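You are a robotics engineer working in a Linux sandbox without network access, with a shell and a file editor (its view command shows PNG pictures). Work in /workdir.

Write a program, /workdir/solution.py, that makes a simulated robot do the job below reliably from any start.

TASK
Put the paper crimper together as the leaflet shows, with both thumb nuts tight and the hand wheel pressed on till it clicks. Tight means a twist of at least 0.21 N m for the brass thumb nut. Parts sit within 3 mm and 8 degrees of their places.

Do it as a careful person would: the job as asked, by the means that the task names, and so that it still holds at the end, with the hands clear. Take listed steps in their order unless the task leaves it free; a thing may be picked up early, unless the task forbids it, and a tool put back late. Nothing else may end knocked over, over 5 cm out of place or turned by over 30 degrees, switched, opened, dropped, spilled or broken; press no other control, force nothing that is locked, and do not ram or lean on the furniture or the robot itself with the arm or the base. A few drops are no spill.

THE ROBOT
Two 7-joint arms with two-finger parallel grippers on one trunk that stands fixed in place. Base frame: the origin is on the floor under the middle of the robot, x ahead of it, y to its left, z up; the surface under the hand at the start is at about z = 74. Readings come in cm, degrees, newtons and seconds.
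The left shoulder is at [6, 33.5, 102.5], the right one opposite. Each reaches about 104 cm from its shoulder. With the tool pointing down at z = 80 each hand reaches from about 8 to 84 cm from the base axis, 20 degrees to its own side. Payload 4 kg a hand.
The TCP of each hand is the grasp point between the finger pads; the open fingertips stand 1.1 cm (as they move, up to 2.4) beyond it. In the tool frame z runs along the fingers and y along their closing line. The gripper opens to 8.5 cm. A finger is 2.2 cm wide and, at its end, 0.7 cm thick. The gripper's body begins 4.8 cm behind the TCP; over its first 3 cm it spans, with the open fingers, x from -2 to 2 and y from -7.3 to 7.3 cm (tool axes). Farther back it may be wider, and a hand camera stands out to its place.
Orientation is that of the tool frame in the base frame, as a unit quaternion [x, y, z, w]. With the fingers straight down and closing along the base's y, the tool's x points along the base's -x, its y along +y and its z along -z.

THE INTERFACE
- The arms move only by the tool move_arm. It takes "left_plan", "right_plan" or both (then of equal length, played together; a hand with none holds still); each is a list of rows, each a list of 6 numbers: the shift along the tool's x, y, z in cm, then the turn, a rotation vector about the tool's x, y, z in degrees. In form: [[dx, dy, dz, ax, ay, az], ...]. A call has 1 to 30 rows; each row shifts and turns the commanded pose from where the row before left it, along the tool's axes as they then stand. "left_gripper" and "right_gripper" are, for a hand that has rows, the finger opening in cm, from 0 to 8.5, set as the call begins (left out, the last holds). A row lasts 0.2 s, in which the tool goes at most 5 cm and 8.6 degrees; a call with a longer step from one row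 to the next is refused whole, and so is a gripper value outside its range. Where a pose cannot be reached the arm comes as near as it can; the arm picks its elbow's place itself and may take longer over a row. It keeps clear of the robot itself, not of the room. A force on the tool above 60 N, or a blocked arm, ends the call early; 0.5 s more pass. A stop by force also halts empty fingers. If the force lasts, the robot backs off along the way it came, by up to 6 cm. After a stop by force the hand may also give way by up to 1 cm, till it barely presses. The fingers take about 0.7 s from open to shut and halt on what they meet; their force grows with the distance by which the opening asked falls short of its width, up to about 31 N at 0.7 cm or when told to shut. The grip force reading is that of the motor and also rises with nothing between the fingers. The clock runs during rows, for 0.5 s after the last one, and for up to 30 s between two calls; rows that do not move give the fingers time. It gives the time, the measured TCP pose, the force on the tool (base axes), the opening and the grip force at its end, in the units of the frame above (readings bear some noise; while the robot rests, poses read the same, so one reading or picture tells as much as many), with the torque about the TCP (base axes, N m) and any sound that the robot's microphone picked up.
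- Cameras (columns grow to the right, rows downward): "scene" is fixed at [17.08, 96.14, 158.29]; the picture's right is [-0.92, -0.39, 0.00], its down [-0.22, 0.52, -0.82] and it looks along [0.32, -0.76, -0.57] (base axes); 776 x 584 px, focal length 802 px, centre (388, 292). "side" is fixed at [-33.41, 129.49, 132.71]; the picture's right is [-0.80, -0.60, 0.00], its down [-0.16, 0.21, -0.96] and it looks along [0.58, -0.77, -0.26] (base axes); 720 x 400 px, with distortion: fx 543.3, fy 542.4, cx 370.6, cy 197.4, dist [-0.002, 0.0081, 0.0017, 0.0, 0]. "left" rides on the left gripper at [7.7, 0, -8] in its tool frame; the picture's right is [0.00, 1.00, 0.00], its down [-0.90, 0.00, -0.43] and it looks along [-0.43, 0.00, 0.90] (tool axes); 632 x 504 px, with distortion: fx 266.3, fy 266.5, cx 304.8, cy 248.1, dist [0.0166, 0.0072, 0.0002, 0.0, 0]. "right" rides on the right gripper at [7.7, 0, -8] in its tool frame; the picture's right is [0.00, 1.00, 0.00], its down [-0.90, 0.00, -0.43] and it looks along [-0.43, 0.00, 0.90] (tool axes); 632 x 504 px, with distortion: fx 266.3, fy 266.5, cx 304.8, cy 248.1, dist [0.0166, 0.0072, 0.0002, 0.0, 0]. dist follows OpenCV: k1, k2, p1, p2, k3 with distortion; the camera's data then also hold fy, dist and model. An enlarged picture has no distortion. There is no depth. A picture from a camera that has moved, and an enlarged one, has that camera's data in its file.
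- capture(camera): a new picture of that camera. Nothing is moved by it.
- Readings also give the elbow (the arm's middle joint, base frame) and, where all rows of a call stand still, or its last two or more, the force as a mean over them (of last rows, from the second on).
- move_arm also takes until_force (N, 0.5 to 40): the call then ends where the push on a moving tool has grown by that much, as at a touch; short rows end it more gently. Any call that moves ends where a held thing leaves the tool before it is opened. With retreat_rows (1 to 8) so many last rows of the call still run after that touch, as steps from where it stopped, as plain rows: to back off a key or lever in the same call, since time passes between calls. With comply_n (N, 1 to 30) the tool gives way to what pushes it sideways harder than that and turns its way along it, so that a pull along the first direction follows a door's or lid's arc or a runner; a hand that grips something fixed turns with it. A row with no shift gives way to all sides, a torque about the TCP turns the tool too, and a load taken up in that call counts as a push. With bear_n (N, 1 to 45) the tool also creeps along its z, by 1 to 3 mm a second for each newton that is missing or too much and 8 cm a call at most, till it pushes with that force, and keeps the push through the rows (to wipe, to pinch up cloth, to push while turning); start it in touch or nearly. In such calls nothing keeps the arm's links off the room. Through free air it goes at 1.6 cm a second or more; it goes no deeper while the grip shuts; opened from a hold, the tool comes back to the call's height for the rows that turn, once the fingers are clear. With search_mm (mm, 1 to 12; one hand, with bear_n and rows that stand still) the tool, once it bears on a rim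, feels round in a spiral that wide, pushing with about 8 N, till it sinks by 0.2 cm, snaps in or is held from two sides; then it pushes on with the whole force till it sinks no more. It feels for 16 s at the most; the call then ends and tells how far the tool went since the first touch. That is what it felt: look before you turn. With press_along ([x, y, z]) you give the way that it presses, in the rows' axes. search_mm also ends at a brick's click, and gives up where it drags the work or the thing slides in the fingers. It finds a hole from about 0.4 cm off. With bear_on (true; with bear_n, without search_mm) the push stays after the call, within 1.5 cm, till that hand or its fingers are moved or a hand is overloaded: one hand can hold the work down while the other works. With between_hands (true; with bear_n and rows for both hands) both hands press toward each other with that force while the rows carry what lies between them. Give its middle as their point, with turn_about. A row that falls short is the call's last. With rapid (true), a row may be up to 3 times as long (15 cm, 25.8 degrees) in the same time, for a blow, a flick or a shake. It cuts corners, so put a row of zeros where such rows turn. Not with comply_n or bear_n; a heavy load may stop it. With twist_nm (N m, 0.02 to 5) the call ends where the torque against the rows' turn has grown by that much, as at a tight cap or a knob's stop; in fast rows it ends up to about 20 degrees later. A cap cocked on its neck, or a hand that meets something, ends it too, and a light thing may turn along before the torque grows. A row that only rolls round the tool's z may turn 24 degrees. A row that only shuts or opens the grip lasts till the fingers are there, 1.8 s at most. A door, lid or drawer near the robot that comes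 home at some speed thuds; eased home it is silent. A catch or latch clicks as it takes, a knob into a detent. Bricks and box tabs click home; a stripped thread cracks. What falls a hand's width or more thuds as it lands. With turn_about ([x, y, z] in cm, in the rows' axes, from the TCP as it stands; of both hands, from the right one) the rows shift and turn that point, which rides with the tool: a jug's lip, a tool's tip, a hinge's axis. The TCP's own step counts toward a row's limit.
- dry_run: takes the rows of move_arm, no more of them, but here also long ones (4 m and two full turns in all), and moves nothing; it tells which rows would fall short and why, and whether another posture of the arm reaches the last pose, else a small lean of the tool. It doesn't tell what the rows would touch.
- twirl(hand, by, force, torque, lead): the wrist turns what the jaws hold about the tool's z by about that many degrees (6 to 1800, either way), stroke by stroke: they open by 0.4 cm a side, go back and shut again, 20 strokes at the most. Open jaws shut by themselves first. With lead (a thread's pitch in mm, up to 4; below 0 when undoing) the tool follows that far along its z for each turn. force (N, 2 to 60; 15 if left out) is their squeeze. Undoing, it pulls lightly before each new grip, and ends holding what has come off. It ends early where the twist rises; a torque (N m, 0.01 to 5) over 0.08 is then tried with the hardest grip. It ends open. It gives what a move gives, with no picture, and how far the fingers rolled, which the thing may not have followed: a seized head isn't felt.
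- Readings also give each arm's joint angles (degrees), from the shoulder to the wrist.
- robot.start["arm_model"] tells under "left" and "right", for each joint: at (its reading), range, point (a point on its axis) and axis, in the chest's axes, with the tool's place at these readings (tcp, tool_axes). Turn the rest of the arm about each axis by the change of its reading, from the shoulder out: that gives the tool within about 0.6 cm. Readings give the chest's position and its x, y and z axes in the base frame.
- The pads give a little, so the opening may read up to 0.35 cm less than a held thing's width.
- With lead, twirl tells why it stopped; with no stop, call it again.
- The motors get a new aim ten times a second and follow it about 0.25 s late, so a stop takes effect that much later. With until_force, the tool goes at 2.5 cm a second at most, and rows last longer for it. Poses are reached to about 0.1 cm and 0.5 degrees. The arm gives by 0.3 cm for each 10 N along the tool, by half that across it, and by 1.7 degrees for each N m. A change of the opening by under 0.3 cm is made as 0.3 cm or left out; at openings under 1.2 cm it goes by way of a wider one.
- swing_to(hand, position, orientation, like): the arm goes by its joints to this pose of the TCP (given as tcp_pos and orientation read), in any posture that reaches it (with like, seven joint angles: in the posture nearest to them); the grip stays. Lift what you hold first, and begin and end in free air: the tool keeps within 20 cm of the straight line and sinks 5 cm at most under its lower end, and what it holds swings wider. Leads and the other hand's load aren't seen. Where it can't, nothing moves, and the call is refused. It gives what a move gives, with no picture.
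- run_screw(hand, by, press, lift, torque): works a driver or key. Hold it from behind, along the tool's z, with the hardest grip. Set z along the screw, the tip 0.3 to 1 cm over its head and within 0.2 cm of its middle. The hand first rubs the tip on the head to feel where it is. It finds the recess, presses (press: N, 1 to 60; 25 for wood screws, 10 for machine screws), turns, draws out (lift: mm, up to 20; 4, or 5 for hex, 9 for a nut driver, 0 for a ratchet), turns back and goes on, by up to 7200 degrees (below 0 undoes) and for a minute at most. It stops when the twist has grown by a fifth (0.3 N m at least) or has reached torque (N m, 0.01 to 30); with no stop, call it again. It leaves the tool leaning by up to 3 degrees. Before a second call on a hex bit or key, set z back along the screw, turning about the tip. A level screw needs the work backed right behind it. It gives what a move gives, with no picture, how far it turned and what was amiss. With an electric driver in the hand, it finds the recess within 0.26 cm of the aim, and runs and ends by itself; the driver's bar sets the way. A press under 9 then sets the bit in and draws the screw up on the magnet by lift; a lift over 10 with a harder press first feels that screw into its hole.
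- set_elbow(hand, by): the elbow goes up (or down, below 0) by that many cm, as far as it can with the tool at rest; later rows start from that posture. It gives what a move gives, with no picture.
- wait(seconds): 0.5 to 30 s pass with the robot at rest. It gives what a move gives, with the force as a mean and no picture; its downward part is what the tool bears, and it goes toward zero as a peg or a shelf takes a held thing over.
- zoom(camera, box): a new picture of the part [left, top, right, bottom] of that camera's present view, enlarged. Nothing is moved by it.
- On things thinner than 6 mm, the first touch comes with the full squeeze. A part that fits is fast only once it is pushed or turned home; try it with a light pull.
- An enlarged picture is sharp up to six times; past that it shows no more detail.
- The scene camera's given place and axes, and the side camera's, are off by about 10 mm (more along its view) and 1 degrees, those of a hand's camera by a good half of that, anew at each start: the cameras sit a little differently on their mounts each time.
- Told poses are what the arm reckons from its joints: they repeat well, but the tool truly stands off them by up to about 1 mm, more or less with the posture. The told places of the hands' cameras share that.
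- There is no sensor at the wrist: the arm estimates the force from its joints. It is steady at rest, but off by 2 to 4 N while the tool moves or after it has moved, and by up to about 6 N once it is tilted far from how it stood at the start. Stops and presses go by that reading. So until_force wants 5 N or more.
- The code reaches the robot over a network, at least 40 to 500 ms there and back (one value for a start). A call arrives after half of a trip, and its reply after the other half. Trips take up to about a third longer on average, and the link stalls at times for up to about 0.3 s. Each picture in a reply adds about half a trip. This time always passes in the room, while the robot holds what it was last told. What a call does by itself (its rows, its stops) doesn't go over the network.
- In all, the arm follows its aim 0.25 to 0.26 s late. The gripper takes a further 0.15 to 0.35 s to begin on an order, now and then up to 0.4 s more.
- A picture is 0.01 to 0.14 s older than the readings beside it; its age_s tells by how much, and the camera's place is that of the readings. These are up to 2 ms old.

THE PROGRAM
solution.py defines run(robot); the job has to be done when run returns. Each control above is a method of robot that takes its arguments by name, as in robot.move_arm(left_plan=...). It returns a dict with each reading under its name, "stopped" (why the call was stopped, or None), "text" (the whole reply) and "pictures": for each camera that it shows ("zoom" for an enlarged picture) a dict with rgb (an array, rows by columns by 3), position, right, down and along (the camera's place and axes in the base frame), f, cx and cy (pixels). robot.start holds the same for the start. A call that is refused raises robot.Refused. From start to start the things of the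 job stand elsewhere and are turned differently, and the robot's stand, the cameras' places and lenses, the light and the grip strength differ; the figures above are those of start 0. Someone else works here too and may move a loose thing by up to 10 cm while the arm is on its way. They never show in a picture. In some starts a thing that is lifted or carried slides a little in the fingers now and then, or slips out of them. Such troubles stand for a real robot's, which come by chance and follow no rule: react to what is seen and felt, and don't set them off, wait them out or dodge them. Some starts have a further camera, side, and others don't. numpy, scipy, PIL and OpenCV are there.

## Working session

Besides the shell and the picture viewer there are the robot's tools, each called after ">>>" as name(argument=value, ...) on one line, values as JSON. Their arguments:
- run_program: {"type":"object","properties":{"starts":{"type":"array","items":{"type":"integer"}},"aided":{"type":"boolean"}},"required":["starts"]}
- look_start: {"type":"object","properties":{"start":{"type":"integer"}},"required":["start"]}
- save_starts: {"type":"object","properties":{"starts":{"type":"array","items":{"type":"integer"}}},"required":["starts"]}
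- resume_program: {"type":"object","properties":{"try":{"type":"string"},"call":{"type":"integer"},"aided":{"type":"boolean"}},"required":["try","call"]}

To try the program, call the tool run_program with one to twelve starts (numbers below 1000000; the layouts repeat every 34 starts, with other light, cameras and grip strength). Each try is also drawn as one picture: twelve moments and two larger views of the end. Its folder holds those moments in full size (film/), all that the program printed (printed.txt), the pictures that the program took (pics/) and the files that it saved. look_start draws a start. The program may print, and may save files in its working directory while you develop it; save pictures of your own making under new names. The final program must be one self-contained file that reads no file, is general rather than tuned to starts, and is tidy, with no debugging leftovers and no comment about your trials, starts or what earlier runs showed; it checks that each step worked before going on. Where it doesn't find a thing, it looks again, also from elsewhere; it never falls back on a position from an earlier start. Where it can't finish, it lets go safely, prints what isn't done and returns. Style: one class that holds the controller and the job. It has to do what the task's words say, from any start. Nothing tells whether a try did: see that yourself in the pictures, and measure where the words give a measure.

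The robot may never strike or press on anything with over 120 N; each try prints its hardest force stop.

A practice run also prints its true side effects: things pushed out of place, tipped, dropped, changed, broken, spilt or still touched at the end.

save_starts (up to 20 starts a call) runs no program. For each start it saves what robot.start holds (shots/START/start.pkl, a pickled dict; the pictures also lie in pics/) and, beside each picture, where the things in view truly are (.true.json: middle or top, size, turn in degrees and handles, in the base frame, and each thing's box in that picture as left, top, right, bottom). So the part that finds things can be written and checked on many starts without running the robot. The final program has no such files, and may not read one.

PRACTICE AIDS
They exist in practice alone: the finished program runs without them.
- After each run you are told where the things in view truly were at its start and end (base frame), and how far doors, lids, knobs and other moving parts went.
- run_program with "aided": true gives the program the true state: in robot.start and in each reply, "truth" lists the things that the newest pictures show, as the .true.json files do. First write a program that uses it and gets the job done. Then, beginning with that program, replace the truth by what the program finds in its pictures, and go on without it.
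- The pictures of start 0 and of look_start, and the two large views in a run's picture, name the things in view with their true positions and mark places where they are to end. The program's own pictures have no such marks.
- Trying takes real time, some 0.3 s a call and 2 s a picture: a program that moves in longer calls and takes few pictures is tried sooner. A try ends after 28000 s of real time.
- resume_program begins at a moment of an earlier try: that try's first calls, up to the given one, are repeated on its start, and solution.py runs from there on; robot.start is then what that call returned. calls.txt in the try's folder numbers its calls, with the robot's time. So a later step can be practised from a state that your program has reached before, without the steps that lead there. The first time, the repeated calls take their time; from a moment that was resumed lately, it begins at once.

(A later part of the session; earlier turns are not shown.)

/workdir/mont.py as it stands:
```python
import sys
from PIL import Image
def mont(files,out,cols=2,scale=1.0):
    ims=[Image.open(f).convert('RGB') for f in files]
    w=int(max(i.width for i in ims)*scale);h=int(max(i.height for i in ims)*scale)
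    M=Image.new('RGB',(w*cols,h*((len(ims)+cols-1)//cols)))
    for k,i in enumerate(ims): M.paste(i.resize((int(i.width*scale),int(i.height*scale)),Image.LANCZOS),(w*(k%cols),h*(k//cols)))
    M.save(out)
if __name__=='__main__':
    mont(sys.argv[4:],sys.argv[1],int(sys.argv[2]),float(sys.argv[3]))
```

>>> run_program(starts=[34,35,36,37,38,39,40,41,42,43,44,45], aided=true)

```text
start 34: the program ran to its end; ended at 953 s after 375 calls; force stops 0; side effects: none; picture: runs/018_start34/film.png
truly, at the start (base frame, cm): wooden feed block middle [58.5, 11.5, 76.6], turned -90.0 degrees; wooden feed block middle [58.9, -31.3, 76.6], turned 105.0 degrees; purple crimping roller middle [78.8, 17.0, 76.7], turned -4.0 degrees; teal crimping roller middle [78.8, -30.1, 76.7], turned 0.0 degrees; bearing block middle [57.3, 31.1, 75.4], turned 81.0 degrees; bearing block middle [65.4, 32.3, 75.1], turned 147.0 degrees; bearing block middle [53.0, 9.1, 75.0], turned -80.0 degrees; bearing block middle [63.5, 22.2, 75.9], turned 126.0 degrees; crimper bridge middle [71.5, 17.0, 76.3], turned -90.0 degrees; brass thumb nut middle [66.1, -27.9, 75.6], turned -127.0 degrees; brass thumb nut middle [63.3, 6.4, 75.6], turned -2.0 degrees; red hand wheel middle [70.0, -37.4, 77.1], turned 0.0 degrees; crimper frame middle [64.5, -6.5, 80.4], turned -90.0 degrees; crimper project board middle [69.0, -6.5, 75.7], turned -90.0 degrees
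truly, at the end (base frame, cm): wooden feed block middle [59.1, -6.5, 78.0], turned -90.0 degrees; wooden feed block middle [70.0, -6.4, 78.0], turned -90.0 degrees; purple crimping roller middle [64.5, -6.5, 78.3], turned 0.0 degrees; teal crimping roller middle [64.5, -7.4, 81.4], turned 0.0 degrees; bearing block middle [64.5, 1.0, 82.9], turned 90.0 degrees; bearing block middle [64.5, -13.8, 82.9], turned -90.0 degrees; bearing block middle [64.5, -13.8, 79.8], turned -90.0 degrees; bearing block middle [64.5, 1.0, 79.8], turned 90.0 degrees; crimper bridge middle [64.6, -6.5, 84.4], turned -90.0 degrees; brass thumb nut middle [63.0, 0.2, 86.1], turned -75.0 degrees; brass thumb nut middle [66.1, -13.2, 86.1], turned 165.0 degrees; red hand wheel middle [64.5, -16.6, 81.4], turned 0.0 degrees
T: dev drop bearing 25/26 at [-0.  9. 13.]
T: dev drop bearing 19/22 at [-0. -9. 13.]
The crimper is put together.
calls 375 clock 952.5 done 12

start 35: the program ran to its end; ended at 1055 s after 349 calls; force stops 0; side effects: none; picture: runs/018_start35/film.png
truly, at the start (base frame, cm): wooden feed block middle [57.8, 12.8, 76.2], turned -96.0 degrees; wooden feed block middle [60.5, -30.0, 76.6], turned 95.0 degrees; purple crimping roller middle [83.8, 17.0, 76.7], turned -1.0 degrees; teal crimping roller middle [83.8, -30.1, 76.7], turned 4.0 degrees; bearing block middle [73.4, 31.5, 75.1], turned 171.0 degrees; bearing block middle [62.2, 25.1, 75.9], turned 165.0 degrees; bearing block middle [64.0, 15.8, 75.9], turned -122.0 degrees; bearing block middle [69.3, 24.0, 75.9], turned 71.0 degrees; crimper bridge middle [76.5, 17.0, 76.3], turned -90.0 degrees; brass thumb nut middle [77.5, -42.4, 75.6], turned 148.0 degrees; brass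 thumb nut middle [72.0, -20.1, 75.6], turned 8.0 degrees; red hand wheel middle [75.0, -37.4, 77.1], turned 0.0 degrees; crimper frame middle [69.5, -6.5, 80.4], turned -90.0 degrees; crimper project board middle [74.0, -6.5, 75.7], turned -90.0 degrees
truly, at the end (base frame, cm): wooden feed block middle [75.0, -6.5, 78.0], turned -91.0 degrees; wooden feed block middle [64.0, -6.4, 78.0], turned 89.0 degrees; purple crimping roller middle [69.4, -6.5, 78.3], turned 179.0 degrees; teal crimping roller middle [69.5, -7.6, 81.4], turned 179.0 degrees; bearing block middle [69.4, -13.8, 82.9], turned -91.0 degrees; bearing block middle [69.4, -13.9, 79.8], turned -90.0 degrees; bearing block middle [72.1, -2.1, 80.2], turned 180.0 degrees; bearing block middle [69.5, 0.9, 79.8], turned 90.0 degrees; crimper bridge middle [76.5, 17.0, 76.3], turned -90.0 degrees; brass thumb nut middle [77.5, -42.4, 75.6], turned 148.0 degrees; brass thumb nut middle [72.0, -20.1, 75.6], turned 8.0 degrees; red hand wheel middle [75.0, -37.4, 77.1], turned 0.0 degrees; crimper frame middle [69.4, -6.5, 80.4], turned -90.0 degrees; crimper project board middle [74.0, -6.5, 75.7], turned -90.0 degrees
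T: dev drop wood 26/26 at [ 5. -1.  7.]
T: dev drop bearing 20/24 at [ -0. -10.  15.]
T: the lower right bearing block won't go in
T: no upper left bearing block is found within reach
T: no upper left bearing block is found within reach
T: no upper left bearing block is found within reach
T: no upper left bearing block is found within reach
T: no upper left bearing block is found within reach
28, in fit_parts
    self.recover(seats)
    ~~~~~~~~~~~~^^^^^^^
  File "solution.py", line 1553, in recover
    if s._n > 4: raise KeyError("dev: too many troubles")
                 ^^^^^^^^^^^^^^^^^^^^^^^^^^^^^^^^^^^^^^^^
KeyError: 'dev: too many troubles'

calls 349 clock 1053.8 done 7

start 36: the program ran to its end; ended at 1714 s after 642 calls; force stops 0; side effects: none; picture: runs/018_start36/film.png
truly, at the start (base frame, cm): wooden feed block middle [53.5, 26.5, 76.6], turned -90.0 degrees; wooden feed block middle [51.4, -15.9, 76.6], turned -17.0 degrees; purple crimping roller middle [73.8, 32.0, 76.7], turned -4.0 degrees; teal crimping roller middle [73.8, -15.1, 76.7], turned 0.0 degrees; bearing block middle [47.9, 30.1, 75.0], turned -14.0 degrees; bearing block middle [58.0, 45.3, 75.6], turned -125.0 degrees; bearing block middle [52.6, 37.1, 75.9], turned -56.0 degrees; bearing block middle [59.8, 22.3, 75.9], turned -90.0 degrees; crimper bridge middle [66.5, 32.0, 76.3], turned -90.0 degrees; brass thumb nut middle [48.2, 0.9, 74.7], turned 149.0 degrees; brass thumb nut middle [50.7, -5.3, 75.6], turned -168.0 degrees; red hand wheel middle [65.0, -22.4, 77.1], turned 0.0 degrees; crimper frame middle [59.5, 8.5, 80.4], turned -90.0 degrees; crimper project board middle [64.0, 8.5, 75.7], turned -90.0 degrees
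truly, at the end (base frame, cm): wooden feed block middle [65.0, 8.5, 78.0], turned 90.0 degrees; wooden feed block middle [54.0, 8.4, 78.0], turned -90.0 degrees; purple crimping roller middle [59.5, 8.6, 78.3], turned 0.0 degrees; teal crimping roller middle [59.5, 7.5, 81.4], turned 180.0 degrees; bearing block middle [59.5, 15.9, 79.8], turned 90.0 degrees; bearing block middle [59.5, 15.8, 82.9], turned 90.0 degrees; bearing block middle [59.5, 1.1, 79.8], turned -90.0 degrees; bearing block middle [59.5, 1.1, 82.9], turned -90.0 degrees; crimper bridge middle [62.0, 10.1, 83.2], turned 114.0 degrees; brass thumb nut middle [48.2, 0.9, 74.7], turned 149.0 degrees; brass thumb nut middle [50.7, -5.3, 75.6], turned -168.0 degrees; red hand wheel middle [65.0, -22.4, 77.1], turned 0.0 degrees; crimper frame middle [59.5, 8.5, 80.4], turned -90.0 degrees
T: the wood has left the fingers
T: dev drop purple 30/31 at [ 0. -0. 12.]
T: dev drop bearing 25/28 at [-6. 27. 12.]
T: the teal has left the fingers
T: dev drop bearing 27/31 at [-0.  9. 15.]
T: dev drop bridge 25/30 at [ 0.  1. 16.]
T: no bridge is found within reach
T: no bridge is found within reach
T: no bridge is found within reach
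T: no bridge is found within reach
28, in fit_parts
    self.recover(seats)
    ~~~~~~~~~~~~^^^^^^^
  File "solution.py", line 1553, in recover
    if s._n > 4: raise KeyError("dev: too many troubles")
                 ^^^^^^^^^^^^^^^^^^^^^^^^^^^^^^^^^^^^^^^^
KeyError: 'dev: too many troubles'

calls 642 clock 1714.3 done 8

start 37: the program ran to its end; ended at 1638 s after 689 calls; force stops 0; side effects: none; picture: runs/018_start37/film.png
truly, at the start (base frame, cm): wooden feed block middle [50.3, 28.0, 76.6], turned 83.0 degrees; wooden feed block middle [53.6, -21.8, 76.6], turned -133.0 degrees; purple crimping roller middle [73.8, 32.0, 76.7], turned -3.0 degrees; teal crimping roller middle [73.8, -15.1, 76.7], turned 1.0 degrees; bearing block middle [51.6, 46.4, 75.0], turned -159.0 degrees; bearing block middle [72.9, 46.5, 75.3], turned -144.0 degrees; bearing block middle [50.1, 36.1, 75.9], turned -90.0 degrees; bearing block middle [58.1, 36.4, 75.9], turned 139.0 degrees; crimper bridge middle [66.5, 32.0, 76.3], turned -90.0 degrees; brass thumb nut middle [54.0, -7.4, 75.6], turned -79.0 degrees; brass thumb nut middle [70.0, -29.2, 74.7], turned 162.0 degrees; red hand wheel middle [65.0, -22.4, 77.1], turned 0.0 degrees; crimper frame middle [59.5, 8.5, 80.4], turned -90.0 degrees; crimper project board middle [64.0, 8.5, 75.7], turned -90.0 degrees
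truly, at the end (base frame, cm): wooden feed block middle [65.1, 8.5, 78.0], turned -90.0 degrees; wooden feed block middle [54.1, 8.5, 78.0], turned -90.0 degrees; purple crimping roller middle [59.5, 8.4, 78.3], turned -180.0 degrees; teal crimping roller middle [59.6, 7.3, 81.4], turned 180.0 degrees; bearing block middle [59.6, 15.9, 79.8], turned 90.0 degrees; bearing block middle [59.5, 15.8, 82.9], turned 90.0 degrees; bearing block middle [59.6, 1.2, 79.8], turned -90.0 degrees; bearing block middle [59.5, 1.1, 82.9], turned -90.0 degrees; crimper bridge middle [59.6, 8.5, 84.4], turned 90.0 degrees; brass thumb nut middle [58.0, 15.2, 86.1], turned -135.0 degrees; brass thumb nut middle [61.1, 1.8, 86.1], turned 165.0 degrees; red hand wheel middle [59.6, -1.9, 81.4], turned 180.0 degrees
T: dev drop wood 29/34 at [ 5.  0. 10.]
T: dev drop purple 31/31 at [ 0.  0. 12.]
T: dev drop bearing 12/15 at [-0.  7. 13.]
T: dev drop teal 17/22 at [-0.  0. 16.]
T: dev drop bearing 23/26 at [-0.  7. 13.]
T: the fingers missed the bearing
T: dev drop bridge 27/30 at [-0.  0. 14.]
T: dev drop nut 11/15 at [ 2. -7. 17.]
T: dev drop wheel 14/16 at [  0. -13.   8.]
The crimper is put together.
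calls 689 clock 1637.8 done 12

start 38: the program ran to its end; ended at 938 s after 328 calls; force stops 0; side effects: none; picture: runs/018_start38/film.png
truly, at the start (base frame, cm): wooden feed block middle [59.1, 27.3, 76.5], turned 179.0 degrees; wooden feed block middle [58.4, -17.5, 76.4], turned -146.0 degrees; purple crimping roller middle [83.8, 27.0, 76.7], turned -2.0 degrees; teal crimping roller middle [83.8, -20.1, 76.7], turned 3.0 degrees; bearing block middle [70.1, 27.8, 75.9], turned -49.0 degrees; bearing block middle [69.4, 41.5, 75.1], turned 11.0 degrees; bearing block middle [75.6, 40.5, 75.6], turned 95.0 degrees; bearing block middle [60.2, 20.5, 75.9], turned -73.0 degrees; crimper bridge middle [76.5, 27.0, 76.3], turned -90.0 degrees; brass thumb nut middle [64.5, -27.5, 75.6], turned 45.0 degrees; brass thumb nut middle [69.5, -28.5, 75.6], turned 104.0 degrees; red hand wheel middle [75.0, -27.4, 77.1], turned 0.0 degrees; crimper frame middle [69.5, 3.5, 80.4], turned -90.0 degrees; crimper project board middle [74.0, 3.5, 75.7], turned -90.0 degrees
truly, at the end (base frame, cm): wooden feed block middle [75.1, 3.5, 78.0], turned 90.0 degrees; wooden feed block middle [64.1, 3.6, 78.0], turned -90.0 degrees; purple crimping roller middle [69.6, 3.5, 78.3], turned -180.0 degrees; teal crimping roller middle [69.5, 2.4, 81.4], turned -180.0 degrees; bearing block middle [69.5, 10.8, 79.8], turned 90.0 degrees; bearing block middle [69.4, 41.5, 75.1], turned 11.0 degrees; bearing block middle [69.5, 10.8, 82.9], turned 90.0 degrees; bearing block middle [69.5, -3.9, 79.8], turned -90.0 degrees; crimper bridge middle [76.5, 27.0, 76.3], turned -90.0 degrees; brass thumb nut middle [64.5, -27.5, 75.6], turned 45.0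 degrees; brass thumb nut middle [69.5, -28.5, 75.6], turned 104.0 degrees; red hand wheel middle [75.0, -27.4, 77.1], turned 0.0 degrees; crimper frame middle [69.5, 3.5, 80.4], turned -90.0 degrees; crimper project board middle [74.0, 3.5, 75.7], turned -90.0 degrees
T: dev drop wood 25/25 at [-10.  21.  16.]
T: the left arm fell short on its way
T: dev drop teal 22/22 at [-0. -0. 12.]
T: no upper right bearing block is found within reach
T: no upper right bearing block is found within reach
T: no upper right bearing block is found within reach
T: no upper right bearing block is found within reach
T: no upper right bearing block is found within reach
28, in fit_parts
    self.recover(seats)
    ~~~~~~~~~~~~^^^^^^^
  File "solution.py", line 1553, in recover
    if s._n > 4: raise KeyError("dev: too many troubles")
                 ^^^^^^^^^^^^^^^^^^^^^^^^^^^^^^^^^^^^^^^^
KeyError: 'dev: too many troubles'

calls 328 clock 937.2 done 7

start 39: the program ran to its end; ended at 702 s after 245 calls; force stops 0; side effects: none; picture: runs/018_start39/film.png
truly, at the start (base frame, cm): wooden feed block middle [49.7, 8.3, 76.6], turned -161.0 degrees; wooden feed block middle [50.4, -24.2, 76.6], turned 28.0 degrees; purple crimping roller middle [73.8, 17.0, 76.7], turned -4.0 degrees; teal crimping roller middle [73.8, -30.1, 76.7], turned 1.0 degrees; bearing block middle [67.7, 30.1, 75.7], turned 93.0 degrees; bearing block middle [59.4, 7.6, 75.9], turned -70.0 degrees; bearing block middle [57.0, 18.5, 75.9], turned -94.0 degrees; bearing block middle [63.1, 32.1, 75.1], turned 170.0 degrees; crimper bridge middle [66.5, 17.0, 76.3], turned -90.0 degrees; brass thumb nut middle [66.5, -32.9, 75.6], turned -18.0 degrees; brass thumb nut middle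 [48.4, -35.8, 74.7], turned 1.0 degrees; red hand wheel middle [65.0, -37.4, 77.1], turned 0.0 degrees; crimper frame middle [59.5, -6.5, 80.4], turned -90.0 degrees; crimper project board middle [64.0, -6.5, 75.7], turned -90.0 degrees
truly, at the end (base frame, cm): wooden feed block middle [54.0, -6.5, 78.0], turned 90.0 degrees; wooden feed block middle [65.0, -6.4, 78.0], turned 90.0 degrees; purple crimping roller middle [79.9, -2.6, 75.5], turned 176.0 degrees; teal crimping roller middle [73.8, -30.1, 76.7], turned 9.0 degrees; bearing block middle [67.7, 30.1, 75.7], turned 93.0 degrees; bearing block middle [59.4, 7.6, 75.9], turned -70.0 degrees; bearing block middle [57.0, 18.5, 75.9], turned -94.0 degrees; bearing block middle [63.1, 32.1, 75.1], turned 170.0 degrees; crimper bridge middle [66.5, 17.0, 76.3], turned -90.0 degrees; brass thumb nut middle [66.5, -32.9, 75.6], turned -18.0 degrees; brass thumb nut middle [48.4, -35.8, 74.7], turned 1.0 degrees; red hand wheel middle [65.0, -37.4, 77.1], turned 0.0 degrees
T: dev drop wood 20/23 at [-5.  0.  6.]
T: dev drop purple 27/32 at [ 0.  0. 16.]
T: no purple roller is found within reach
T: no purple roller is found within reach
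T: no purple roller is found within reach
T: no purple roller is found within reach
28, in fit_parts
    self.recover(seats)
    ~~~~~~~~~~~~^^^^^^^
  File "solution.py", line 1553, in recover
    if s._n > 4: raise KeyError("dev: too many troubles")
                 ^^^^^^^^^^^^^^^^^^^^^^^^^^^^^^^^^^^^^^^^
KeyError: 'dev: too many troubles'

calls 245 clock 701.8 done 2

start 40: the program ran to its end; ended at 1172 s after 551 calls; force stops 0; side effects: none; picture: runs/018_start40/film.png
truly, at the start (base frame, cm): wooden feed block middle [57.1, 22.2, 76.6], turned -4.0 degrees; wooden feed block middle [62.2, -34.3, 76.6], turned 77.0 degrees; purple crimping roller middle [78.8, 22.0, 76.7], turned -3.0 degrees; teal crimping roller middle [78.8, -25.1, 76.7], turned 2.0 degrees; bearing block middle [52.9, 10.8, 75.0], turned 2.0 degrees; bearing block middle [63.9, 12.8, 75.9], turned -105.0 degrees; bearing block middle [64.8, 20.7, 75.9], turned 90.0 degrees; bearing block middle [57.3, 36.8, 75.0], turned -131.0 degrees; crimper bridge middle [71.5, 22.0, 76.3], turned -90.0 degrees; brass thumb nut middle [59.9, -18.8, 75.6], turned -153.0 degrees; brass thumb nut middle [53.1, -16.9, 74.7], turned 24.0 degrees; red hand wheel middle [70.0, -32.4, 77.1], turned 0.0 degrees; crimper frame middle [64.5, -1.5, 80.4], turned -90.0 degrees; crimper project board middle [69.0, -1.5, 75.7], turned -90.0 degrees
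truly, at the end (base frame, cm): wooden feed block middle [59.1, -1.5, 78.0], turned -90.0 degrees; wooden feed block middle [70.0, -1.4, 78.0], turned 90.0 degrees; purple crimping roller middle [64.5, -1.5, 78.3], turned 180.0 degrees; teal crimping roller middle [64.5, -2.6, 81.4], turned 180.0 degrees; bearing block middle [64.5, -8.8, 79.8], turned -90.0 degrees; bearing block middle [64.5, 5.8, 82.9], turned 90.0 degrees; bearing block middle [64.5, 5.9, 79.8], turned 90.0 degrees; bearing block middle [64.5, -8.9, 82.9], turned -90.0 degrees; crimper bridge middle [64.5, -1.5, 84.4], turned -90.0 degrees; brass thumb nut middle [66.0, -8.2, 86.1], turned 15.0 degrees; brass thumb nut middle [46.7, -1.4, 74.7], turned -30.0 degrees; red hand wheel middle [70.0, -32.4, 77.1], turned 0.0 degrees
T: dev drop wood 23/23 at [-6. -0.  6.]
T: dev drop bearing 22/22 at [ 0. -7. 13.]
T: dev drop nut 20/21 at [-2.  7. 15.]
Not fitted: left thumb nut, hand wheel
calls 551 clock 1172.4 done 10

start 41: the program ran to its end; ended at 1389 s after 499 calls; force stops 0; side effects: none; picture: runs/018_start41/film.png
truly, at the start (base frame, cm): wooden feed block middle [61.0, 14.4, 76.6], turned 180.0 degrees; wooden feed block middle [53.8, -33.2, 76.4], turned 141.0 degrees; purple crimping roller middle [78.8, 17.0, 76.7], turned -5.0 degrees; teal crimping roller middle [78.8, -30.1, 76.7], turned 1.0 degrees; bearing block middle [56.1, 27.2, 75.9], turned -25.0 degrees; bearing block middle [63.3, 20.0, 75.9], turned -105.0 degrees; bearing block middle [71.4, 32.2, 75.0], turned 176.0 degrees; bearing block middle [63.1, 28.8, 75.9], turned -28.0 degrees; crimper bridge middle [71.5, 17.0, 76.3], turned -90.0 degrees; brass thumb nut middle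 [73.8, -30.6, 75.6], turned -93.0 degrees; brass thumb nut middle [66.8, -20.3, 75.6], turned -49.0 degrees; red hand wheel middle [70.0, -37.4, 77.1], turned 0.0 degrees; crimper frame middle [64.5, -6.5, 80.4], turned -90.0 degrees; crimper project board middle [69.0, -6.5, 75.7], turned -90.0 degrees
truly, at the end (base frame, cm): wooden feed block middle [70.0, -6.5, 78.0], turned 90.0 degrees; wooden feed block middle [59.0, -6.4, 78.0], turned 90.0 degrees; purple crimping roller middle [64.6, -6.5, 78.3], turned -180.0 degrees; teal crimping roller middle [64.5, -7.6, 81.4], turned -180.0 degrees; bearing block middle [56.1, 27.2, 75.9], turned -25.0 degrees; bearing block middle [64.6, -13.9, 79.8], turned -90.0 degrees; bearing block middle [64.5, 0.9, 79.8], turned 90.0 degrees; bearing block middle [64.5, 0.9, 82.9], turned 90.0 degrees; crimper bridge middle [71.5, 17.0, 76.3], turned -90.0 degrees; brass thumb nut middle [73.8, -30.6, 75.6], turned -93.0 degrees; brass thumb nut middle [66.8, -20.3, 75.6], turned -49.0 degrees; red hand wheel middle [70.0, -37.4, 77.1], turned 0.0 degrees; crimper frame middle [64.5, -6.5, 80.4], turned -90.0 degrees; crimper project board middle [69.0, -6.5, 75.7], turned -90.0 degrees; crimper leaflet middle [96.0, -12.0, 87.3], turned -92.0 degrees
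T: dev drop wood 24/25 at [-5. -0.  6.]
T: dev drop wood 21/25 at [ 5. -1.  9.]
T: no rear wooden block is found within reach
T: no rear wooden block is found within reach
T: the purple has left the fingers
T: the purple roller won't go in
T: the bearing has left the fingers
T: dev drop teal 19/22 at [-0.  0. 12.]
T: no upper left bearing block is found within reach
T: no upper right bearing block is found within reach
T: no upper right bearing block is found within reach
T: no upper right bearing block is found within reach
T: no upper right bearing block is found within reach
T: no upper right bearing block is found within reach
28, in fit_parts
    self.recover(seats)
    ~~~~~~~~~~~~^^^^^^^
  File "solution.py", line 1553, in recover
    if s._n > 4: raise KeyError("dev: too many troubles")
                 ^^^^^^^^^^^^^^^^^^^^^^^^^^^^^^^^^^^^^^^^
KeyError: 'dev: too many troubles'

calls 499 clock 1388.8 done 7

start 42: the program ran to its end; ended at 1131 s after 427 calls; force stops 0; side effects: none; picture: runs/018_start42/film.png
truly, at the start (base frame, cm): wooden feed block middle [49.6, 19.5, 76.6], turned 161.0 degrees; wooden feed block middle [53.6, -32.8, 76.6], turned 25.0 degrees; purple crimping roller middle [73.8, 22.0, 76.7], turned -1.0 degrees; teal crimping roller middle [73.8, -25.1, 76.7], turned 4.0 degrees; bearing block middle [52.6, 29.0, 75.9], turned -97.0 degrees; bearing block middle [48.7, 11.4, 75.4], turned -110.0 degrees; bearing block middle [59.4, 22.2, 75.9], turned -140.0 degrees; bearing block middle [55.6, -15.9, 75.9], turned 100.0 degrees; crimper bridge middle [66.5, 22.0, 76.3], turned -90.0 degrees; brass thumb nut middle [60.8, -20.3, 75.6], turned 32.0 degrees; brass thumb nut middle [53.1, -25.9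, 75.6], turned 12.0 degrees; red hand wheel middle [65.0, -32.4, 77.1], turned 0.0 degrees; crimper frame middle [59.5, -1.5, 80.4], turned -90.0 degrees; crimper project board middle [64.0, -1.5, 75.7], turned -90.0 degrees
truly, at the end (base frame, cm): wooden feed block middle [65.1, -1.5, 78.0], turned 90.0 degrees; wooden feed block middle [54.0, -1.5, 78.0], turned -90.0 degrees; purple crimping roller middle [59.5, -1.5, 78.3], turned 0.0 degrees; teal crimping roller middle [59.5, -2.6, 81.4], turned -180.0 degrees; bearing block middle [61.6, 1.4, 79.8], turned 90.0 degrees; bearing block middle [59.5, 5.9, 82.9], turned 90.0 degrees; bearing block middle [59.5, -8.9, 79.8], turned -90.0 degrees; bearing block middle [59.5, 6.0, 79.8], turned 90.0 degrees; crimper bridge middle [66.5, 22.0, 76.3], turned -90.0 degrees; brass thumb nut middle [60.8, -20.3, 75.6], turned 32.0 degrees; brass thumb nut middle [53.1, -25.9, 75.6], turned 12.0 degrees; red hand wheel middle [65.0, -32.4, 77.1], turned 0.0 degrees; crimper frame middle [59.5, -1.5, 80.4], turned -90.0 degrees; crimper project board middle [64.0, -1.5, 75.7], turned -90.0 degrees
T: dev drop wood 29/30 at [ 6. -0.  6.]
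T: dev drop wood 24/27 at [6. 0. 7.]
T: dev drop purple 28/32 at [ 0. -0. 14.]
T: dev drop bearing 23/28 at [-0. -7. 17.]
T: dev drop teal 19/22 at [-0. -1. 12.]
T: dev drop bearing 20/20 at [-0. -7. 13.]
T: no upper right bearing block is found within reach
T: no upper right bearing block is found within reach
T: no upper right bearing block is found within reach
T: no upper right bearing block is found within reach
T: no upper right bearing block is found within reach
28, in fit_parts
    self.recover(seats)
    ~~~~~~~~~~~~^^^^^^^
  File "solution.py", line 1553, in recover
    if s._n > 4: raise KeyError("dev: too many troubles")
                 ^^^^^^^^^^^^^^^^^^^^^^^^^^^^^^^^^^^^^^^^
KeyError: 'dev: too many troubles'

calls 427 clock 1131.2 done 7

start 43: the program ran to its end; ended at 1519 s after 533 calls; force stops 0; side effects: none; picture: runs/018_start43/film.png
truly, at the start (base frame, cm): wooden feed block middle [57.9, 26.4, 76.3], turned -123.0 degrees; wooden feed block middle [62.0, -14.0, 76.6], turned -144.0 degrees; purple crimping roller middle [83.8, 27.0, 76.7], turned -5.0 degrees; teal crimping roller middle [83.8, -20.1, 76.7], turned 0.0 degrees; bearing block middle [61.3, 37.4, 75.9], turned -21.0 degrees; bearing block middle [67.5, 37.8, 75.9], turned -147.0 degrees; bearing block middle [69.8, 25.7, 75.9], turned 90.0 degrees; bearing block middle [67.2, 16.6, 75.9], turned 41.0 degrees; crimper bridge middle [76.5, 27.0, 76.3], turned -90.0 degrees; brass thumb nut middle [58.3, 17.8, 74.7], turned 73.0 degrees; brass thumb nut middle [61.4, -25.5, 75.6], turned -173.0 degrees; red hand wheel middle [75.0, -27.4, 77.1], turned 0.0 degrees; crimper frame middle [69.5, 3.5, 80.4], turned -90.0 degrees
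truly, at the end (base frame, cm): wooden feed block middle [64.0, 3.4, 78.0], turned 89.0 degrees; wooden feed block middle [75.0, 3.3, 78.0], turned 89.0 degrees; purple crimping roller middle [69.4, 3.5, 78.3], turned 179.0 degrees; teal crimping roller middle [69.3, 2.2, 81.4], turned 179.0 degrees; bearing block middle [69.3, -4.0, 79.8], turned -91.0 degrees; bearing block middle [69.3, -4.0, 82.9], turned -91.0 degrees; bearing block middle [69.5, 10.7, 82.9], turned 89.0 degrees; bearing block middle [69.5, 10.8, 79.8], turned 89.0 degrees; crimper bridge middle [69.4, 3.4, 84.4], turned -91.0 degrees; brass thumb nut middle [68.0, 10.1, 86.1], turned 104.0 degrees; brass thumb nut middle [70.8, -3.3, 86.1], turned -17.0 degrees; red hand wheel middle [69.2, -7.0, 81.4], turned 179.0 degrees
T: dev drop purple 21/22 at [ 0.  0. 12.]
T: the lower right bearing block won't go in
T: dev drop teal 17/22 at [-0. -0. 16.]
T: dev drop bearing 14/16 at [ 0.  9. 13.]
T: no upper right bearing block is found within reach
T: no upper right bearing block is found within reach
T: the upper right bearing block won't go in
T: dev drop bridge 16/21 at [ 1.  2. 15.]
The crimper is put together.
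calls 533 clock 1518.7 done 12

start 44: the program ran to its end; ended at 471 s after 142 calls; force stops 0; side effects: none; picture: runs/018_start44/film.png
truly, at the start (base frame, cm): wooden feed block middle [52.8, 23.8, 76.3], turned 53.0 degrees; wooden feed block middle [55.5, -14.0, 76.6], turned 149.0 degrees; purple crimping roller middle [78.8, 27.0, 76.7], turned -4.0 degrees; teal crimping roller middle [78.8, -20.1, 76.7], turned 1.0 degrees; bearing block middle [66.9, 38.3, 75.9], turned -77.0 degrees; bearing block middle [53.9, 38.4, 75.5], turned -178.0 degrees; bearing block middle [62.1, 26.6, 75.9], turned -178.0 degrees; bearing block middle [63.2, 18.2, 75.9], turned -23.0 degrees; crimper bridge middle [71.5, 27.0, 76.3], turned -90.0 degrees; brass thumb nut middle [53.3, 7.9, 74.7], turned 70.0 degrees; brass thumb nut middle [56.7, -27.3, 75.6], turned -175.0 degrees; red hand wheel middle [70.0, -27.4, 77.1], turned 0.0 degrees; crimper frame middle [64.5, 3.5, 80.4], turned -90.0 degrees; crimper project board middle [69.0, 3.5, 75.7], turned -90.0 degrees
truly, at the end (base frame, cm): wooden feed block middle [68.3, 1.3, 79.0], turned 113.0 degrees; wooden feed block middle [59.0, 3.4, 78.0], turned 90.0 degrees; purple crimping roller middle [78.8, 27.0, 76.7], turned -5.0 degrees; teal crimping roller middle [78.8, -20.1, 76.7], turned 1.0 degrees; bearing block middle [66.9, 38.3, 75.9], turned -77.0 degrees; bearing block middle [53.9, 38.4, 75.5], turned -178.0 degrees; bearing block middle [62.1, 26.6, 75.9], turned -178.0 degrees; bearing block middle [63.2, 18.2, 75.9], turned -23.0 degrees; crimper bridge middle [71.5, 27.0, 76.3], turned -90.0 degrees; brass thumb nut middle [53.3, 7.9, 74.7], turned 70.0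 degrees; brass thumb nut middle [56.7, -27.3, 75.6], turned -175.0 degrees; red hand wheel middle [70.0, -27.4, 77.1], turned 0.0 degrees; crimper frame middle [64.5, 3.5, 80.4], turned -90.0 degrees; crimper project board middle [69.0, 3.5, 75.7], turned -90.0 degrees; crimper leaflet middle [96.1, 4.8, 87.3], turned -93.0 degrees
T: dev drop wood 21/26 at [ 5.  0. 10.]
T: no rear wooden block is found within reach
T: no rear wooden block is found within reach
T: no rear wooden block is found within reach
T: no rear wooden block is found within reach
28, in fit_parts
    self.recover(seats)
    ~~~~~~~~~~~~^^^^^^^
  File "solution.py", line 1553, in recover
    if s._n > 4: raise KeyError("dev: too many troubles")
                 ^^^^^^^^^^^^^^^^^^^^^^^^^^^^^^^^^^^^^^^^
KeyError: 'dev: too many troubles'

calls 142 clock 470.6 done 1

start 45: the program ran to its end; ended at 170 s after 56 calls; force stops 0; side effects: crimper bed0 is still touched; picture: runs/018_start45/film.png
truly, at the start (base frame, cm): wooden feed block middle [48.0, 27.8, 76.3], turned 139.0 degrees; wooden feed block middle [48.6, -10.3, 76.3], turned -76.0 degrees; purple crimping roller middle [73.8, 32.0, 76.7], turned -2.0 degrees; teal crimping roller middle [73.8, -15.1, 76.7], turned 3.0 degrees; bearing block middle [57.3, 37.4, 75.9], turned -46.0 degrees; bearing block middle [68.9, 43.4, 75.9], turned 49.0 degrees; bearing block middle [48.5, 45.2, 75.0], turned 70.0 degrees; bearing block middle [57.8, 29.2, 75.9], turned 121.0 degrees; crimper bridge middle [66.5, 32.0, 76.3], turned -90.0 degrees; brass thumb nut middle [55.7, -26.6, 75.6], turned -21.0 degrees; brass thumb nut middle [59.0, -18.2, 75.6], turned -113.0 degrees; red hand wheel middle [65.0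, -22.4, 77.1], turned 0.0 degrees; crimper frame middle [59.5, 8.5, 80.4], turned -90.0 degrees; crimper project board middle [64.0, 8.5, 75.7], turned -90.0 degrees
truly, at the end (base frame, cm): wooden feed block middle [41.3, 8.6, 117.7], turned -89.0 degrees; wooden feed block middle [65.1, 8.4, 78.0], turned -90.0 degrees; purple crimping roller middle [73.8, 32.0, 76.7], turned -3.0 degrees; teal crimping roller middle [73.8, -15.1, 76.7], turned 5.0 degrees; bearing block middle [57.3, 37.4, 75.9], turned -46.0 degrees; bearing block middle [68.9, 43.4, 75.9], turned 49.0 degrees; bearing block middle [48.5, 45.2, 75.0], turned 70.0 degrees; bearing block middle [57.9, 29.2, 75.9], turned 121.0 degrees; crimper bridge middle [66.5, 32.0, 76.3], turned -90.0 degrees; brass thumb nut middle [55.7, -26.6, 75.6], turned -21.0 degrees; brass thumb nut middle [59.0, -18.2, 75.6], turned -113.0 degrees; red hand wheel middle [65.0, -22.4, 77.1], turned 0.0 degrees; crimper frame middle [59.5, 8.5, 80.4], turned -90.0 degrees
T: dev drop wood 29/30 at [-5.  0.  7.]
T: the left arm fell short on its way
T: the left arm fell short on its way
T: the left arm fell short on its way
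T: the left arm fell short on its way
28, in fit_parts
    self.recover(seats)
    ~~~~~~~~~~~~^^^^^^^
  File "solution.py", line 1553, in recover
    if s._n > 4: raise KeyError("dev: too many troubles")
                 ^^^^^^^^^^^^^^^^^^^^^^^^^^^^^^^^^^^^^^^^
KeyError: 'dev: too many troubles'

calls 56 clock 169.8 done 1
```

```bash
cd /workdir; grep -A14 "dev drop wood" runs/018_start45/log.txt | sed 's/M\[[^]]*\]//; s/out of reach, approached as far as the arm can//; s/(1 is at the shoulder)//' | cut -c1-260; echo; grep -A12 "dev drop wood" runs/018_start38/log.txt | sed 's/M\[[^]]*\]//; s/out of reach, approached as far as the arm can//; s/(1 is at the shoulder)//' | cut -c1-260; for d in runs/018*; do echo -n "$(grep -c set_elbow $d/log.txt)/$(grep -c swing_to $d/log.txt)/$(grep -c 'out of reach' $d/log.txt) "; done; grep -h set_elbow runs/018_start34/log.txt | head -5 | cut -c1-250
```

```text
PRINT Looking again, because dev drop wood 29/30 at [-5.  0.  7.]
  #49 t151.1  lplan=30 p[48.62, 8.97, 101.91] F[-3.4, -1.8, -1.2]  w4.2 g36.2  
  #50 t155.4  lplan=30 p[44.19, 9.28, 102.27] F[-2.9, -3.0, -3.2]  w4.2 g35.4 stopped in row 18 (left hand): the arm was blocked; the commanded pose is now the measured one {'the left forearm leant on something, up to 23 N': '', 'stops so far': 1}
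PRINT Looking again, because the left arm fell short on its way
  #51 t158.4 set_elbow hand=left by=22.75 p[44.15, 9.26, 102.29] F[-1.8, -2.1, -2.5]  w4.2 g35.9  {'left hand ': 'row 1', 'stops so far': 1}
  #52 t162.5  lplan=30 p[41.6, 8.62, 112.82] F[-2.5, -5.1, -3.5]  w4.2 g36.3 stopped in row 16 (left hand): the arm was blocked (upper arm on something outside); the commanded pose is now the measured one {'the left upper arm leant on something, up to 92 N': '
PRINT Looking again, because the left arm fell short on its way
  #53 t163.7 set_elbow hand=left by=31.68 p[41.58, 8.67, 112.86] F[-2.2, -4.1, -2.3]  w4.2 g35.4  {'left hand ': 'row 1', 'the left upper arm leant on something, up to 8 N': '', 'hardest press of base, trunk or arm so far': '89 N', 'stops so far': 2}
  #54 t165.6  lplan=24 p[41.57, 9.05, 113.87] F[-2.3, -4.0, -3.1]  w4.2 g35.7 stopped in row 6 (left hand): the arm was blocked (upper arm on something outside); the commanded pose is now the measured one {'the left upper arm leant on something, up to 67 N': '
PRINT Looking again, because the left arm fell short on its way
  #55 t166.8 set_elbow hand=left by=32.68 p[41.57, 9.05, 113.87] F[-2.3, -3.9, -3.0]  w4.2 g35.9  {'left hand ': 'row 1', 'the left upper arm leant on something, up to 23 N': '', 'hardest press of base, trunk or arm so far': '89 N', 'stops so far': 3}
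  #56 t169.8  lplan=30 p[41.35, 8.91, 114.79] F[-2.4, -2.7, -2.7]  w4.2 g35.5 stopped in row 10 (left hand): the arm was blocked (upper arm on something outside); the commanded pose is now the measured one {'the left upper arm leant on something, up to 65 N': 
PRINT Looking again, because the left arm fell short on its way
PRINT 28, in fit_parts
    self.recover(seats)

PRINT Looking again, because dev drop wood 25/25 at [-10.  21.  16.]
  #32 t97.0  lplan=4 p[58.78, 23.95, 95.75] F[-1.4, -0.9, -0.7]  w0.0 g33.3  
  #33 t99.7  lplan=10 p[42.02, 51.98, 99.11] F[0.6, -2.0, -2.1]  w0.0 g33.2  
  #34 t103.6  rplan=16 rgripper=8.5 p[59.78, 0.87, 93.71] F[0.7, -1.1, 0.2]  w8.53 g0.1  
#36 inspect rear wooden block short 1.68 sure 0.21 frame [0.04 0.01 0.05 0.03 0.   0.04]
  #37 t105.7  rplan=1 rgripper=8.5 p[59.85, 0.85, 93.65] F[0.2, -0.7, -0.5]  w8.53 g0.0  
#39 inspect front wooden block short 0.36 sure 0.37 frame [ 0.07  0.01  0.04  0.08 -0.02  0.05]
  #40 t111.0  rplan=16 p[42.02, -52.1, 99.03] F[1.6, 0.4, -0.8]  w8.53 g0.0  
  #41 t114.2  lplan=12 lgripper=8.5 p[65.06, 15.5, 97.08] F[-0.8, -0.6, 0.0]  w8.48 g0.1  
  #43 t117.0  lplan=10 lgripper=8.5 p[54.78, 3.49, 95.8] F[-0.1, 1.0, 0.7]  w8.48 g0.0  
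  #45 t120.7  lplan=14 p[42.01, 51.98, 99.06] F[-1.1, -2.0, 1.0]  w8.48 g0.0  
  #46 t124.1  rplan=14 rgripper=8.5 p[65.33, -9.12, 96.79] F[-1.2, -0.4, 0.7]  w8.53 g0.1  
#47 search_frame wood [] 0s
3/0/0 4/0/0 7/0/0 15/0/0 2/1/3 9/0/2 2/0/0 10/0/3 9/0/2 4/0/0 2/0/0 4/0/3   #2 t7.9 set_elbow hand=right by=4.34 p[47.47, -26.61, 108.64] F[-0.2, -0.2, -1.5] M[0.01, 0.13, 0.15] w8.51 g0.1  
  #169 t441.4 set_elbow hand=left by=10.68 p[63.48, 29.05, 80.94] F[0.3, -0.8, 0.7] M[0.27, -0.04, 0.31] w4.6 g0.1  
  #194 t494.8 set_elbow hand=right by=4.06 p[64.64, -15.47, 92.5] F[-0.5, -0.6, -0.1] M[0.21, -0.13, 0.18] w0.0 g32.1  
```

```bash
cd /workdir; grep -v "^  #" runs/018_start38/log.txt | grep -v -E "line_up|held" | cut -c1-200 | sed -n '/upper left bearing block short/,$p' | head -22;  echo; grep -v "^  #" runs/018_start40/log.txt | grep -v -E "line_up|^survey" | cut -c1-170 | sed -n '/dev drop nut/,$p' | head -24
```

```text
#234 inspect upper left bearing block short -0.13 sure 1.08 frame [-0.02 -0.01  0.07  0.06  0.08 -0.03]
PRINT Looking again, because no upper right bearing block is found within reach
#238 inspect upper right bearing block short 0.29 sure 0.32 frame [ 0.11 -0.02  0.05  0.08 -0.    0.09]
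#246 search_frame bearing [] 7s
survey ('right', array([-0.02, -0.  ]), 0, 32) {'bridge': 1, 'wheel': 1, 'bearing': 1, 'nut': 2}
survey ('left', array([-0.02, -0.  ]), 1, 32) {'bridge': 1, 'wheel': 1, 'nut': 2}
survey ('right', (5, -22), 0) {'bridge': 1}
survey ('left', (5, 22), 0) {}
  found [('bearing', [2.5, 0.3, 2.5, -26.7, 90.0, -26.2], False)]
PRINT Looking again, because no upper right bearing block is found within reach
#262 inspect upper right bearing block short -0.17 sure 0.35 frame [ 0.08 -0.02  0.04  0.09  0.01  0.1 ]
#270 search_frame bearing [] 8s
survey ('right', array([-0.02, -0.  ]), 0, 32) {'bridge': 1, 'wheel': 1, 'bearing': 1, 'nut': 2}
survey ('left', array([-0.02, -0.  ]), 1, 32) {'bridge': 1, 'wheel': 1, 'nut': 2}
survey ('right', (5, -22), 0) {'bridge': 1}
survey ('left', (5, 22), 0) {}
  found [('bearing', [2.5, -0.2, 3.3, -89.9, 0.0, 89.8], False)]
PRINT Looking again, because no upper right bearing block is found within reach
#285 inspect upper right bearing block short -0.18 sure 0.33 frame [ 0.11 -0.02  0.06  0.1  -0.01  0.07]
#293 search_frame bearing [] 7s
survey ('right', array([-0.02, -0.  ]), 0, 32) {'bridge': 1, 'wheel': 1, 'bearing': 1, 'nut': 2}
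survey ('left', array([-0.02, -0.  ]), 1, 32) {'bridge': 1, 'wheel': 1, 'nut': 2}

PRINT Looking again, because dev drop nut 20/21 at [-2.  7. 15.]
#254 inspect left thumb nut short -0.21 sure 0.32 frame [-0.02 -0.01  0.04 -0.02 -0.13  0.24]
#258 inspect right thumb nut short -0.15 sure 0.25 frame [-0.05  0.01  0.02  0.01 -0.02 -0.15]
#266 search_frame nut [[-0.2, 3.0, 10.3, 0.0, 0.0, -77.8]] 9s
  found [('nut', [-0.2, 3.0, 10.3, 0.0, 0.0, -77.8], False), ('nut', [-4.7, -17.3, 0.7, 0.0, 0.0, -80.1], False)]
#274 CHOOSE left thumb nut left c0.6 w2.7 pick 68/41/78 l0 put 65/-4/73 l0 tcp [-0.   -0.5   2.45] cam [ 0.86 -0.5 ] 1.2s
#277 look_again nut True [  64.21    1.37   85.61  179.89    0.01 -107.77] moved [  -0.09   -0.04    0.37   -9.1  -179.65   -0.1 ]
#277 CHOOSE TABLE nut left c10.7 w2.7 pick 63/119/74 l52 put 44/55/30 l30 tcp [ 0.   1.3 -1.8] cam [-0.    0.87] 2.2s
#280 look_again nut True [  64.24    1.3    85.69 -179.98    0.09 -107.88] moved [ 0.02 -0.07  0.09  0.04 -0.16 -0.1 ]
#286 held nut score 0.83 moved [-0.05  0.05  0.03  0.   -0.05 -0.01]
#290 look_again nut True [ 46.48  -2.18  75.47 -89.88   0.     0.2 ] moved [  0.    -0.49   0.04 172.67   0.31   0.  ]
#290 CHOOSE right thumb nut right c0.3 w2.7 pick 56/-96/48 l0 put 67/7/76 l0 tcp [-0.    0.    2.15] cam [0.87 0.5 ] 0.6s
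#293 look_again nut True [ 60.03 -18.85  75.76  -0.06   0.42 -79.26] moved [0.33 0.06 0.1  0.38 0.15 1.07]
#299 held nut score 0.90 moved [-0.12  0.04 -0.01  0.01  0.12  0.01]
#303 held nut score 0.92 moved [ 0.01  0.01 -0.04 -0.   -0.07  0.01]
#305 inspect right thumb nut short 0.70 sure 1.21 frame [ 0.02  0.05  0.02 -0.04 -0.03 -0.13]
#309 inspect right thumb nut short 0.57 sure 1.16 frame [ 0.21  0.11  0.04 -0.02  0.3  -0.49]
#312 inspect right thumb nut short 0.57 sure 1.14 frame [ 0.19  0.09  0.   -0.09  0.27 -0.4 ]
#312 CHOOSE TABLE nut right c6.6 w2.7 pick 66/32/90 l37 put 53/-137/57 l38 tcp [0.   1.48 1.96] cam [ 0.56 -0.56] 0.7s
#315 look_again nut True [ 46.35  -2.01  75.52 -89.88  -0.06  -0.29] moved [-0.13  0.16  0.05  0.   -0.06 -0.49]
#321 held nut score 0.81 moved [ 0.19  0.01  0.08 -0.02  0.04 -0.  ]
#325 look_again nut True [46.7  -1.71 74.72 -0.06  0.02 42.91] moved [ -0.    -0.03  -0.18 -10.86 -10.46  -2.28]
#325 CHOOSE left thumb nut left c0.3 w2.7 pick 54/24/45 l0 put 66/-4/73 l0 tcp [-0.    0.    2.15] cam [ 0.86 -0.5 ] 0.4s
#328 look_again nut True [  46.63   -1.77   74.79 -179.96    0.02   43.31] moved [  -0.07   -0.06    0.07 -131.33 -122.95    0.05]
```

```bash
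cd /workdir; grep -v "^  #" runs/018_start40/log.txt | grep -v -E "line_up|^survey" | cut -c1-150 | sed -n '/^#328 look/,$p' | head -16; grep -E "^(survey|  found|frame|.*CHOOSE.*bearing)" runs/018_start38/log.txt | head -24 | cut -c1-200; cd runs/018_start40;  python3 ../../mont.py ../../v/a.png 4 0.6 ov_0277* ov_0280* ov_0290* ov_0315* ov_0321* ov_0325* ov_0328* $(ls ov_03[3-9]*again* | sed -n 2p)
```

```text
#328 look_again nut True [  46.63   -1.77   74.79 -179.96    0.02   43.31] moved [  -0.07   -0.06    0.07 -131.33 -122.95    0.05]
#328 CHOOSE TABLE nut left c11.0 w2.7 pick 58/143/72 l52 put 44/55/30 l30 tcp [ 0.   1.3 -1.8] cam [-0.    0.87] 0.8s
#330 look_again nut True [ 46.63  -1.89  74.85 179.95  -0.17  43.25] moved [ 0.   -0.12  0.06  0.07 -0.19 -0.06]
#337 held nut score 0.85 moved [-0.04  0.    0.02 -0.01 -0.05 -0.01]
#341 look_again nut True [ 46.35  -2.01  75.47 -89.87   0.    -0.12] moved [ -0.09  -0.42   0.03 172.6   -0.43  -0.05]
#341 CHOOSE TABLE nut left c6.5 w2.7 pick 43/37/35 l37 put 56/134/61 l38 tcp [0.   1.48 1.96] cam [0.56 0.56] 0.6s
#343 look_again nut True [ 46.36  -1.85  75.55 -89.84   0.06   0.  ] moved [0.01 0.16 0.08 0.03 0.06 0.12]
#351 held nut score 0.83 moved [ 0.01  0.1  -0.04 -0.01 -0.05  0.  ]
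#355 look_again nut True [ 46.58  -1.57  74.76 179.8   -0.   134.5 ] moved [   0.02    0.01   -0.14 -115.74  116.99   -0.12]
#355 CHOOSE TABLE nut left c11.1 w2.7 pick 58/143/73 l53 put 44/55/30 l30 tcp [ 0.   1.3 -1.8] cam [-0.    0.87] 0.8s
#357 look_again nut True [ 46.52  -1.6   74.84 179.78   0.06 134.35] moved [-0.05 -0.03  0.07 -0.03 -0.06 -0.15]
#363 held nut score 0.85 moved [ 0.01  0.01  0.06  0.02 -0.04  0.01]
#367 look_again nut True [ 46.43  -1.99  75.48 -89.87   0.     0.05] moved [ -0.07  -0.42   0.04 172.74   0.56  -0.05]
#367 CHOOSE TABLE nut left c6.5 w2.7 pick 43/38/35 l37 put 56/134/61 l38 tcp [0.   1.48 1.96] cam [0.56 0.56] 0.6s
#369 look_again nut True [ 46.41  -1.84  75.55 -89.84   0.06  -0.01] moved [-0.02  0.15  0.08  0.03  0.06 -0.06]
#375 held nut score 0.82 moved [ 0.05  0.13 -0.03  0.01 -0.04  0.02]
survey ('right', (5, -22), 0) {'purple': 1, 'bridge': 1, 'wood': 1, 'bearing': 4}
survey ('left', (5, 22), 0) {}
frame [69.38  3.44 74.9  -0.    0.02 -0.01] [array([-0.15,  0.15,  0.22, -0.18, -0.14,  0.21]), array([ 0.32, -0.32,  1.56,  0.37,  0.02,  0.26])]
survey ('left', array([-9.84, 20.52]), 0, 32) {'purple': 1, 'teal': 1, 'bridge': 1, 'wheel': 1, 'wood': 1, 'bearing': 2, 'nut': 2}
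survey ('right', array([-9.84, 20.52]), 1, 32) {'purple': 1, 'teal': 1, 'bridge': 1, 'wheel': 1, 'wood': 1, 'bearing': 2, 'nut': 2}
survey ('right', (5, -22), 0) {'purple': 1, 'bridge': 1, 'bearing': 2}
survey ('left', (5, 22), 0) {}
  found [('wood', [-8.8, 28.6, 2.1, 90.9, 90.0, -0.1], False), ('wood', [-11.1, -21.1, 1.4, 6.2, -4.3, -56.2], False)]
survey ('left', array([-9.84, 20.52]), 0, 32) {'purple': 1, 'teal': 1, 'bridge': 1, 'wheel': 1, 'bearing': 1, 'nut': 2}
survey ('right', array([-9.84, 20.52]), 1, 32) {'purple': 1, 'teal': 1, 'bridge': 1, 'wheel': 1, 'bearing': 1, 'nut': 2}
survey ('right', (5, -22), 0) {'purple': 1, 'bridge': 1, 'bearing': 1}
survey ('left', (5, 22), 0) {}
  found [('wood', [-8.8, 28.6, 2.1, 157.2, 90.0, -113.8], False)]
#145 CHOOSE lower left bearing block left c1.2 w3.7 pick 65/-134/63 l0 put 68/20/74 l0 tcp [-0.   -0.   -2.51] cam [ 1. -0.] 3.4s
#161 CHOOSE lower right bearing block left c1.9 w3.7 pick 49/53/27 l15 put 67/39/58 l15 tcp [-0.65 -0.   -2.42] cam [ 0.97 -0.  ] 0.6s
survey ('right', array([-0.02, -0.  ]), 0, 32) {'bridge': 1, 'wheel': 1, 'bearing': 2, 'nut': 2}
survey ('left', array([-0.02, -0.  ]), 1, 32) {'bridge': 1, 'wheel': 1, 'bearing': 1, 'nut': 2}
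survey ('right', (5, -22), 0) {'bridge': 1, 'bearing': 1}
survey ('left', (5, 22), 0) {}
  found [('teal', [0.1, -0.0, 7.1, -0.0, 0.0, 0.1], True)]
#218 CHOOSE upper left bearing block left c1.9 w3.7 pick 67/-21/65 l24 put 65/22/62 l7 tcp [ 0.33 -0.   -2.48] cam [ 0.99 -0.  ] 1.6s
survey ('right', array([-0.02, -0.  ]), 0, 32) {'bridge': 1, 'wheel': 1, 'bearing': 1, 'nut': 2}
survey ('left', array([-0.02, -0.  ]), 1, 32) {'bridge': 1, 'wheel': 1, 'nut': 2}
survey ('right', (5, -22), 0) {'bridge': 1}
```

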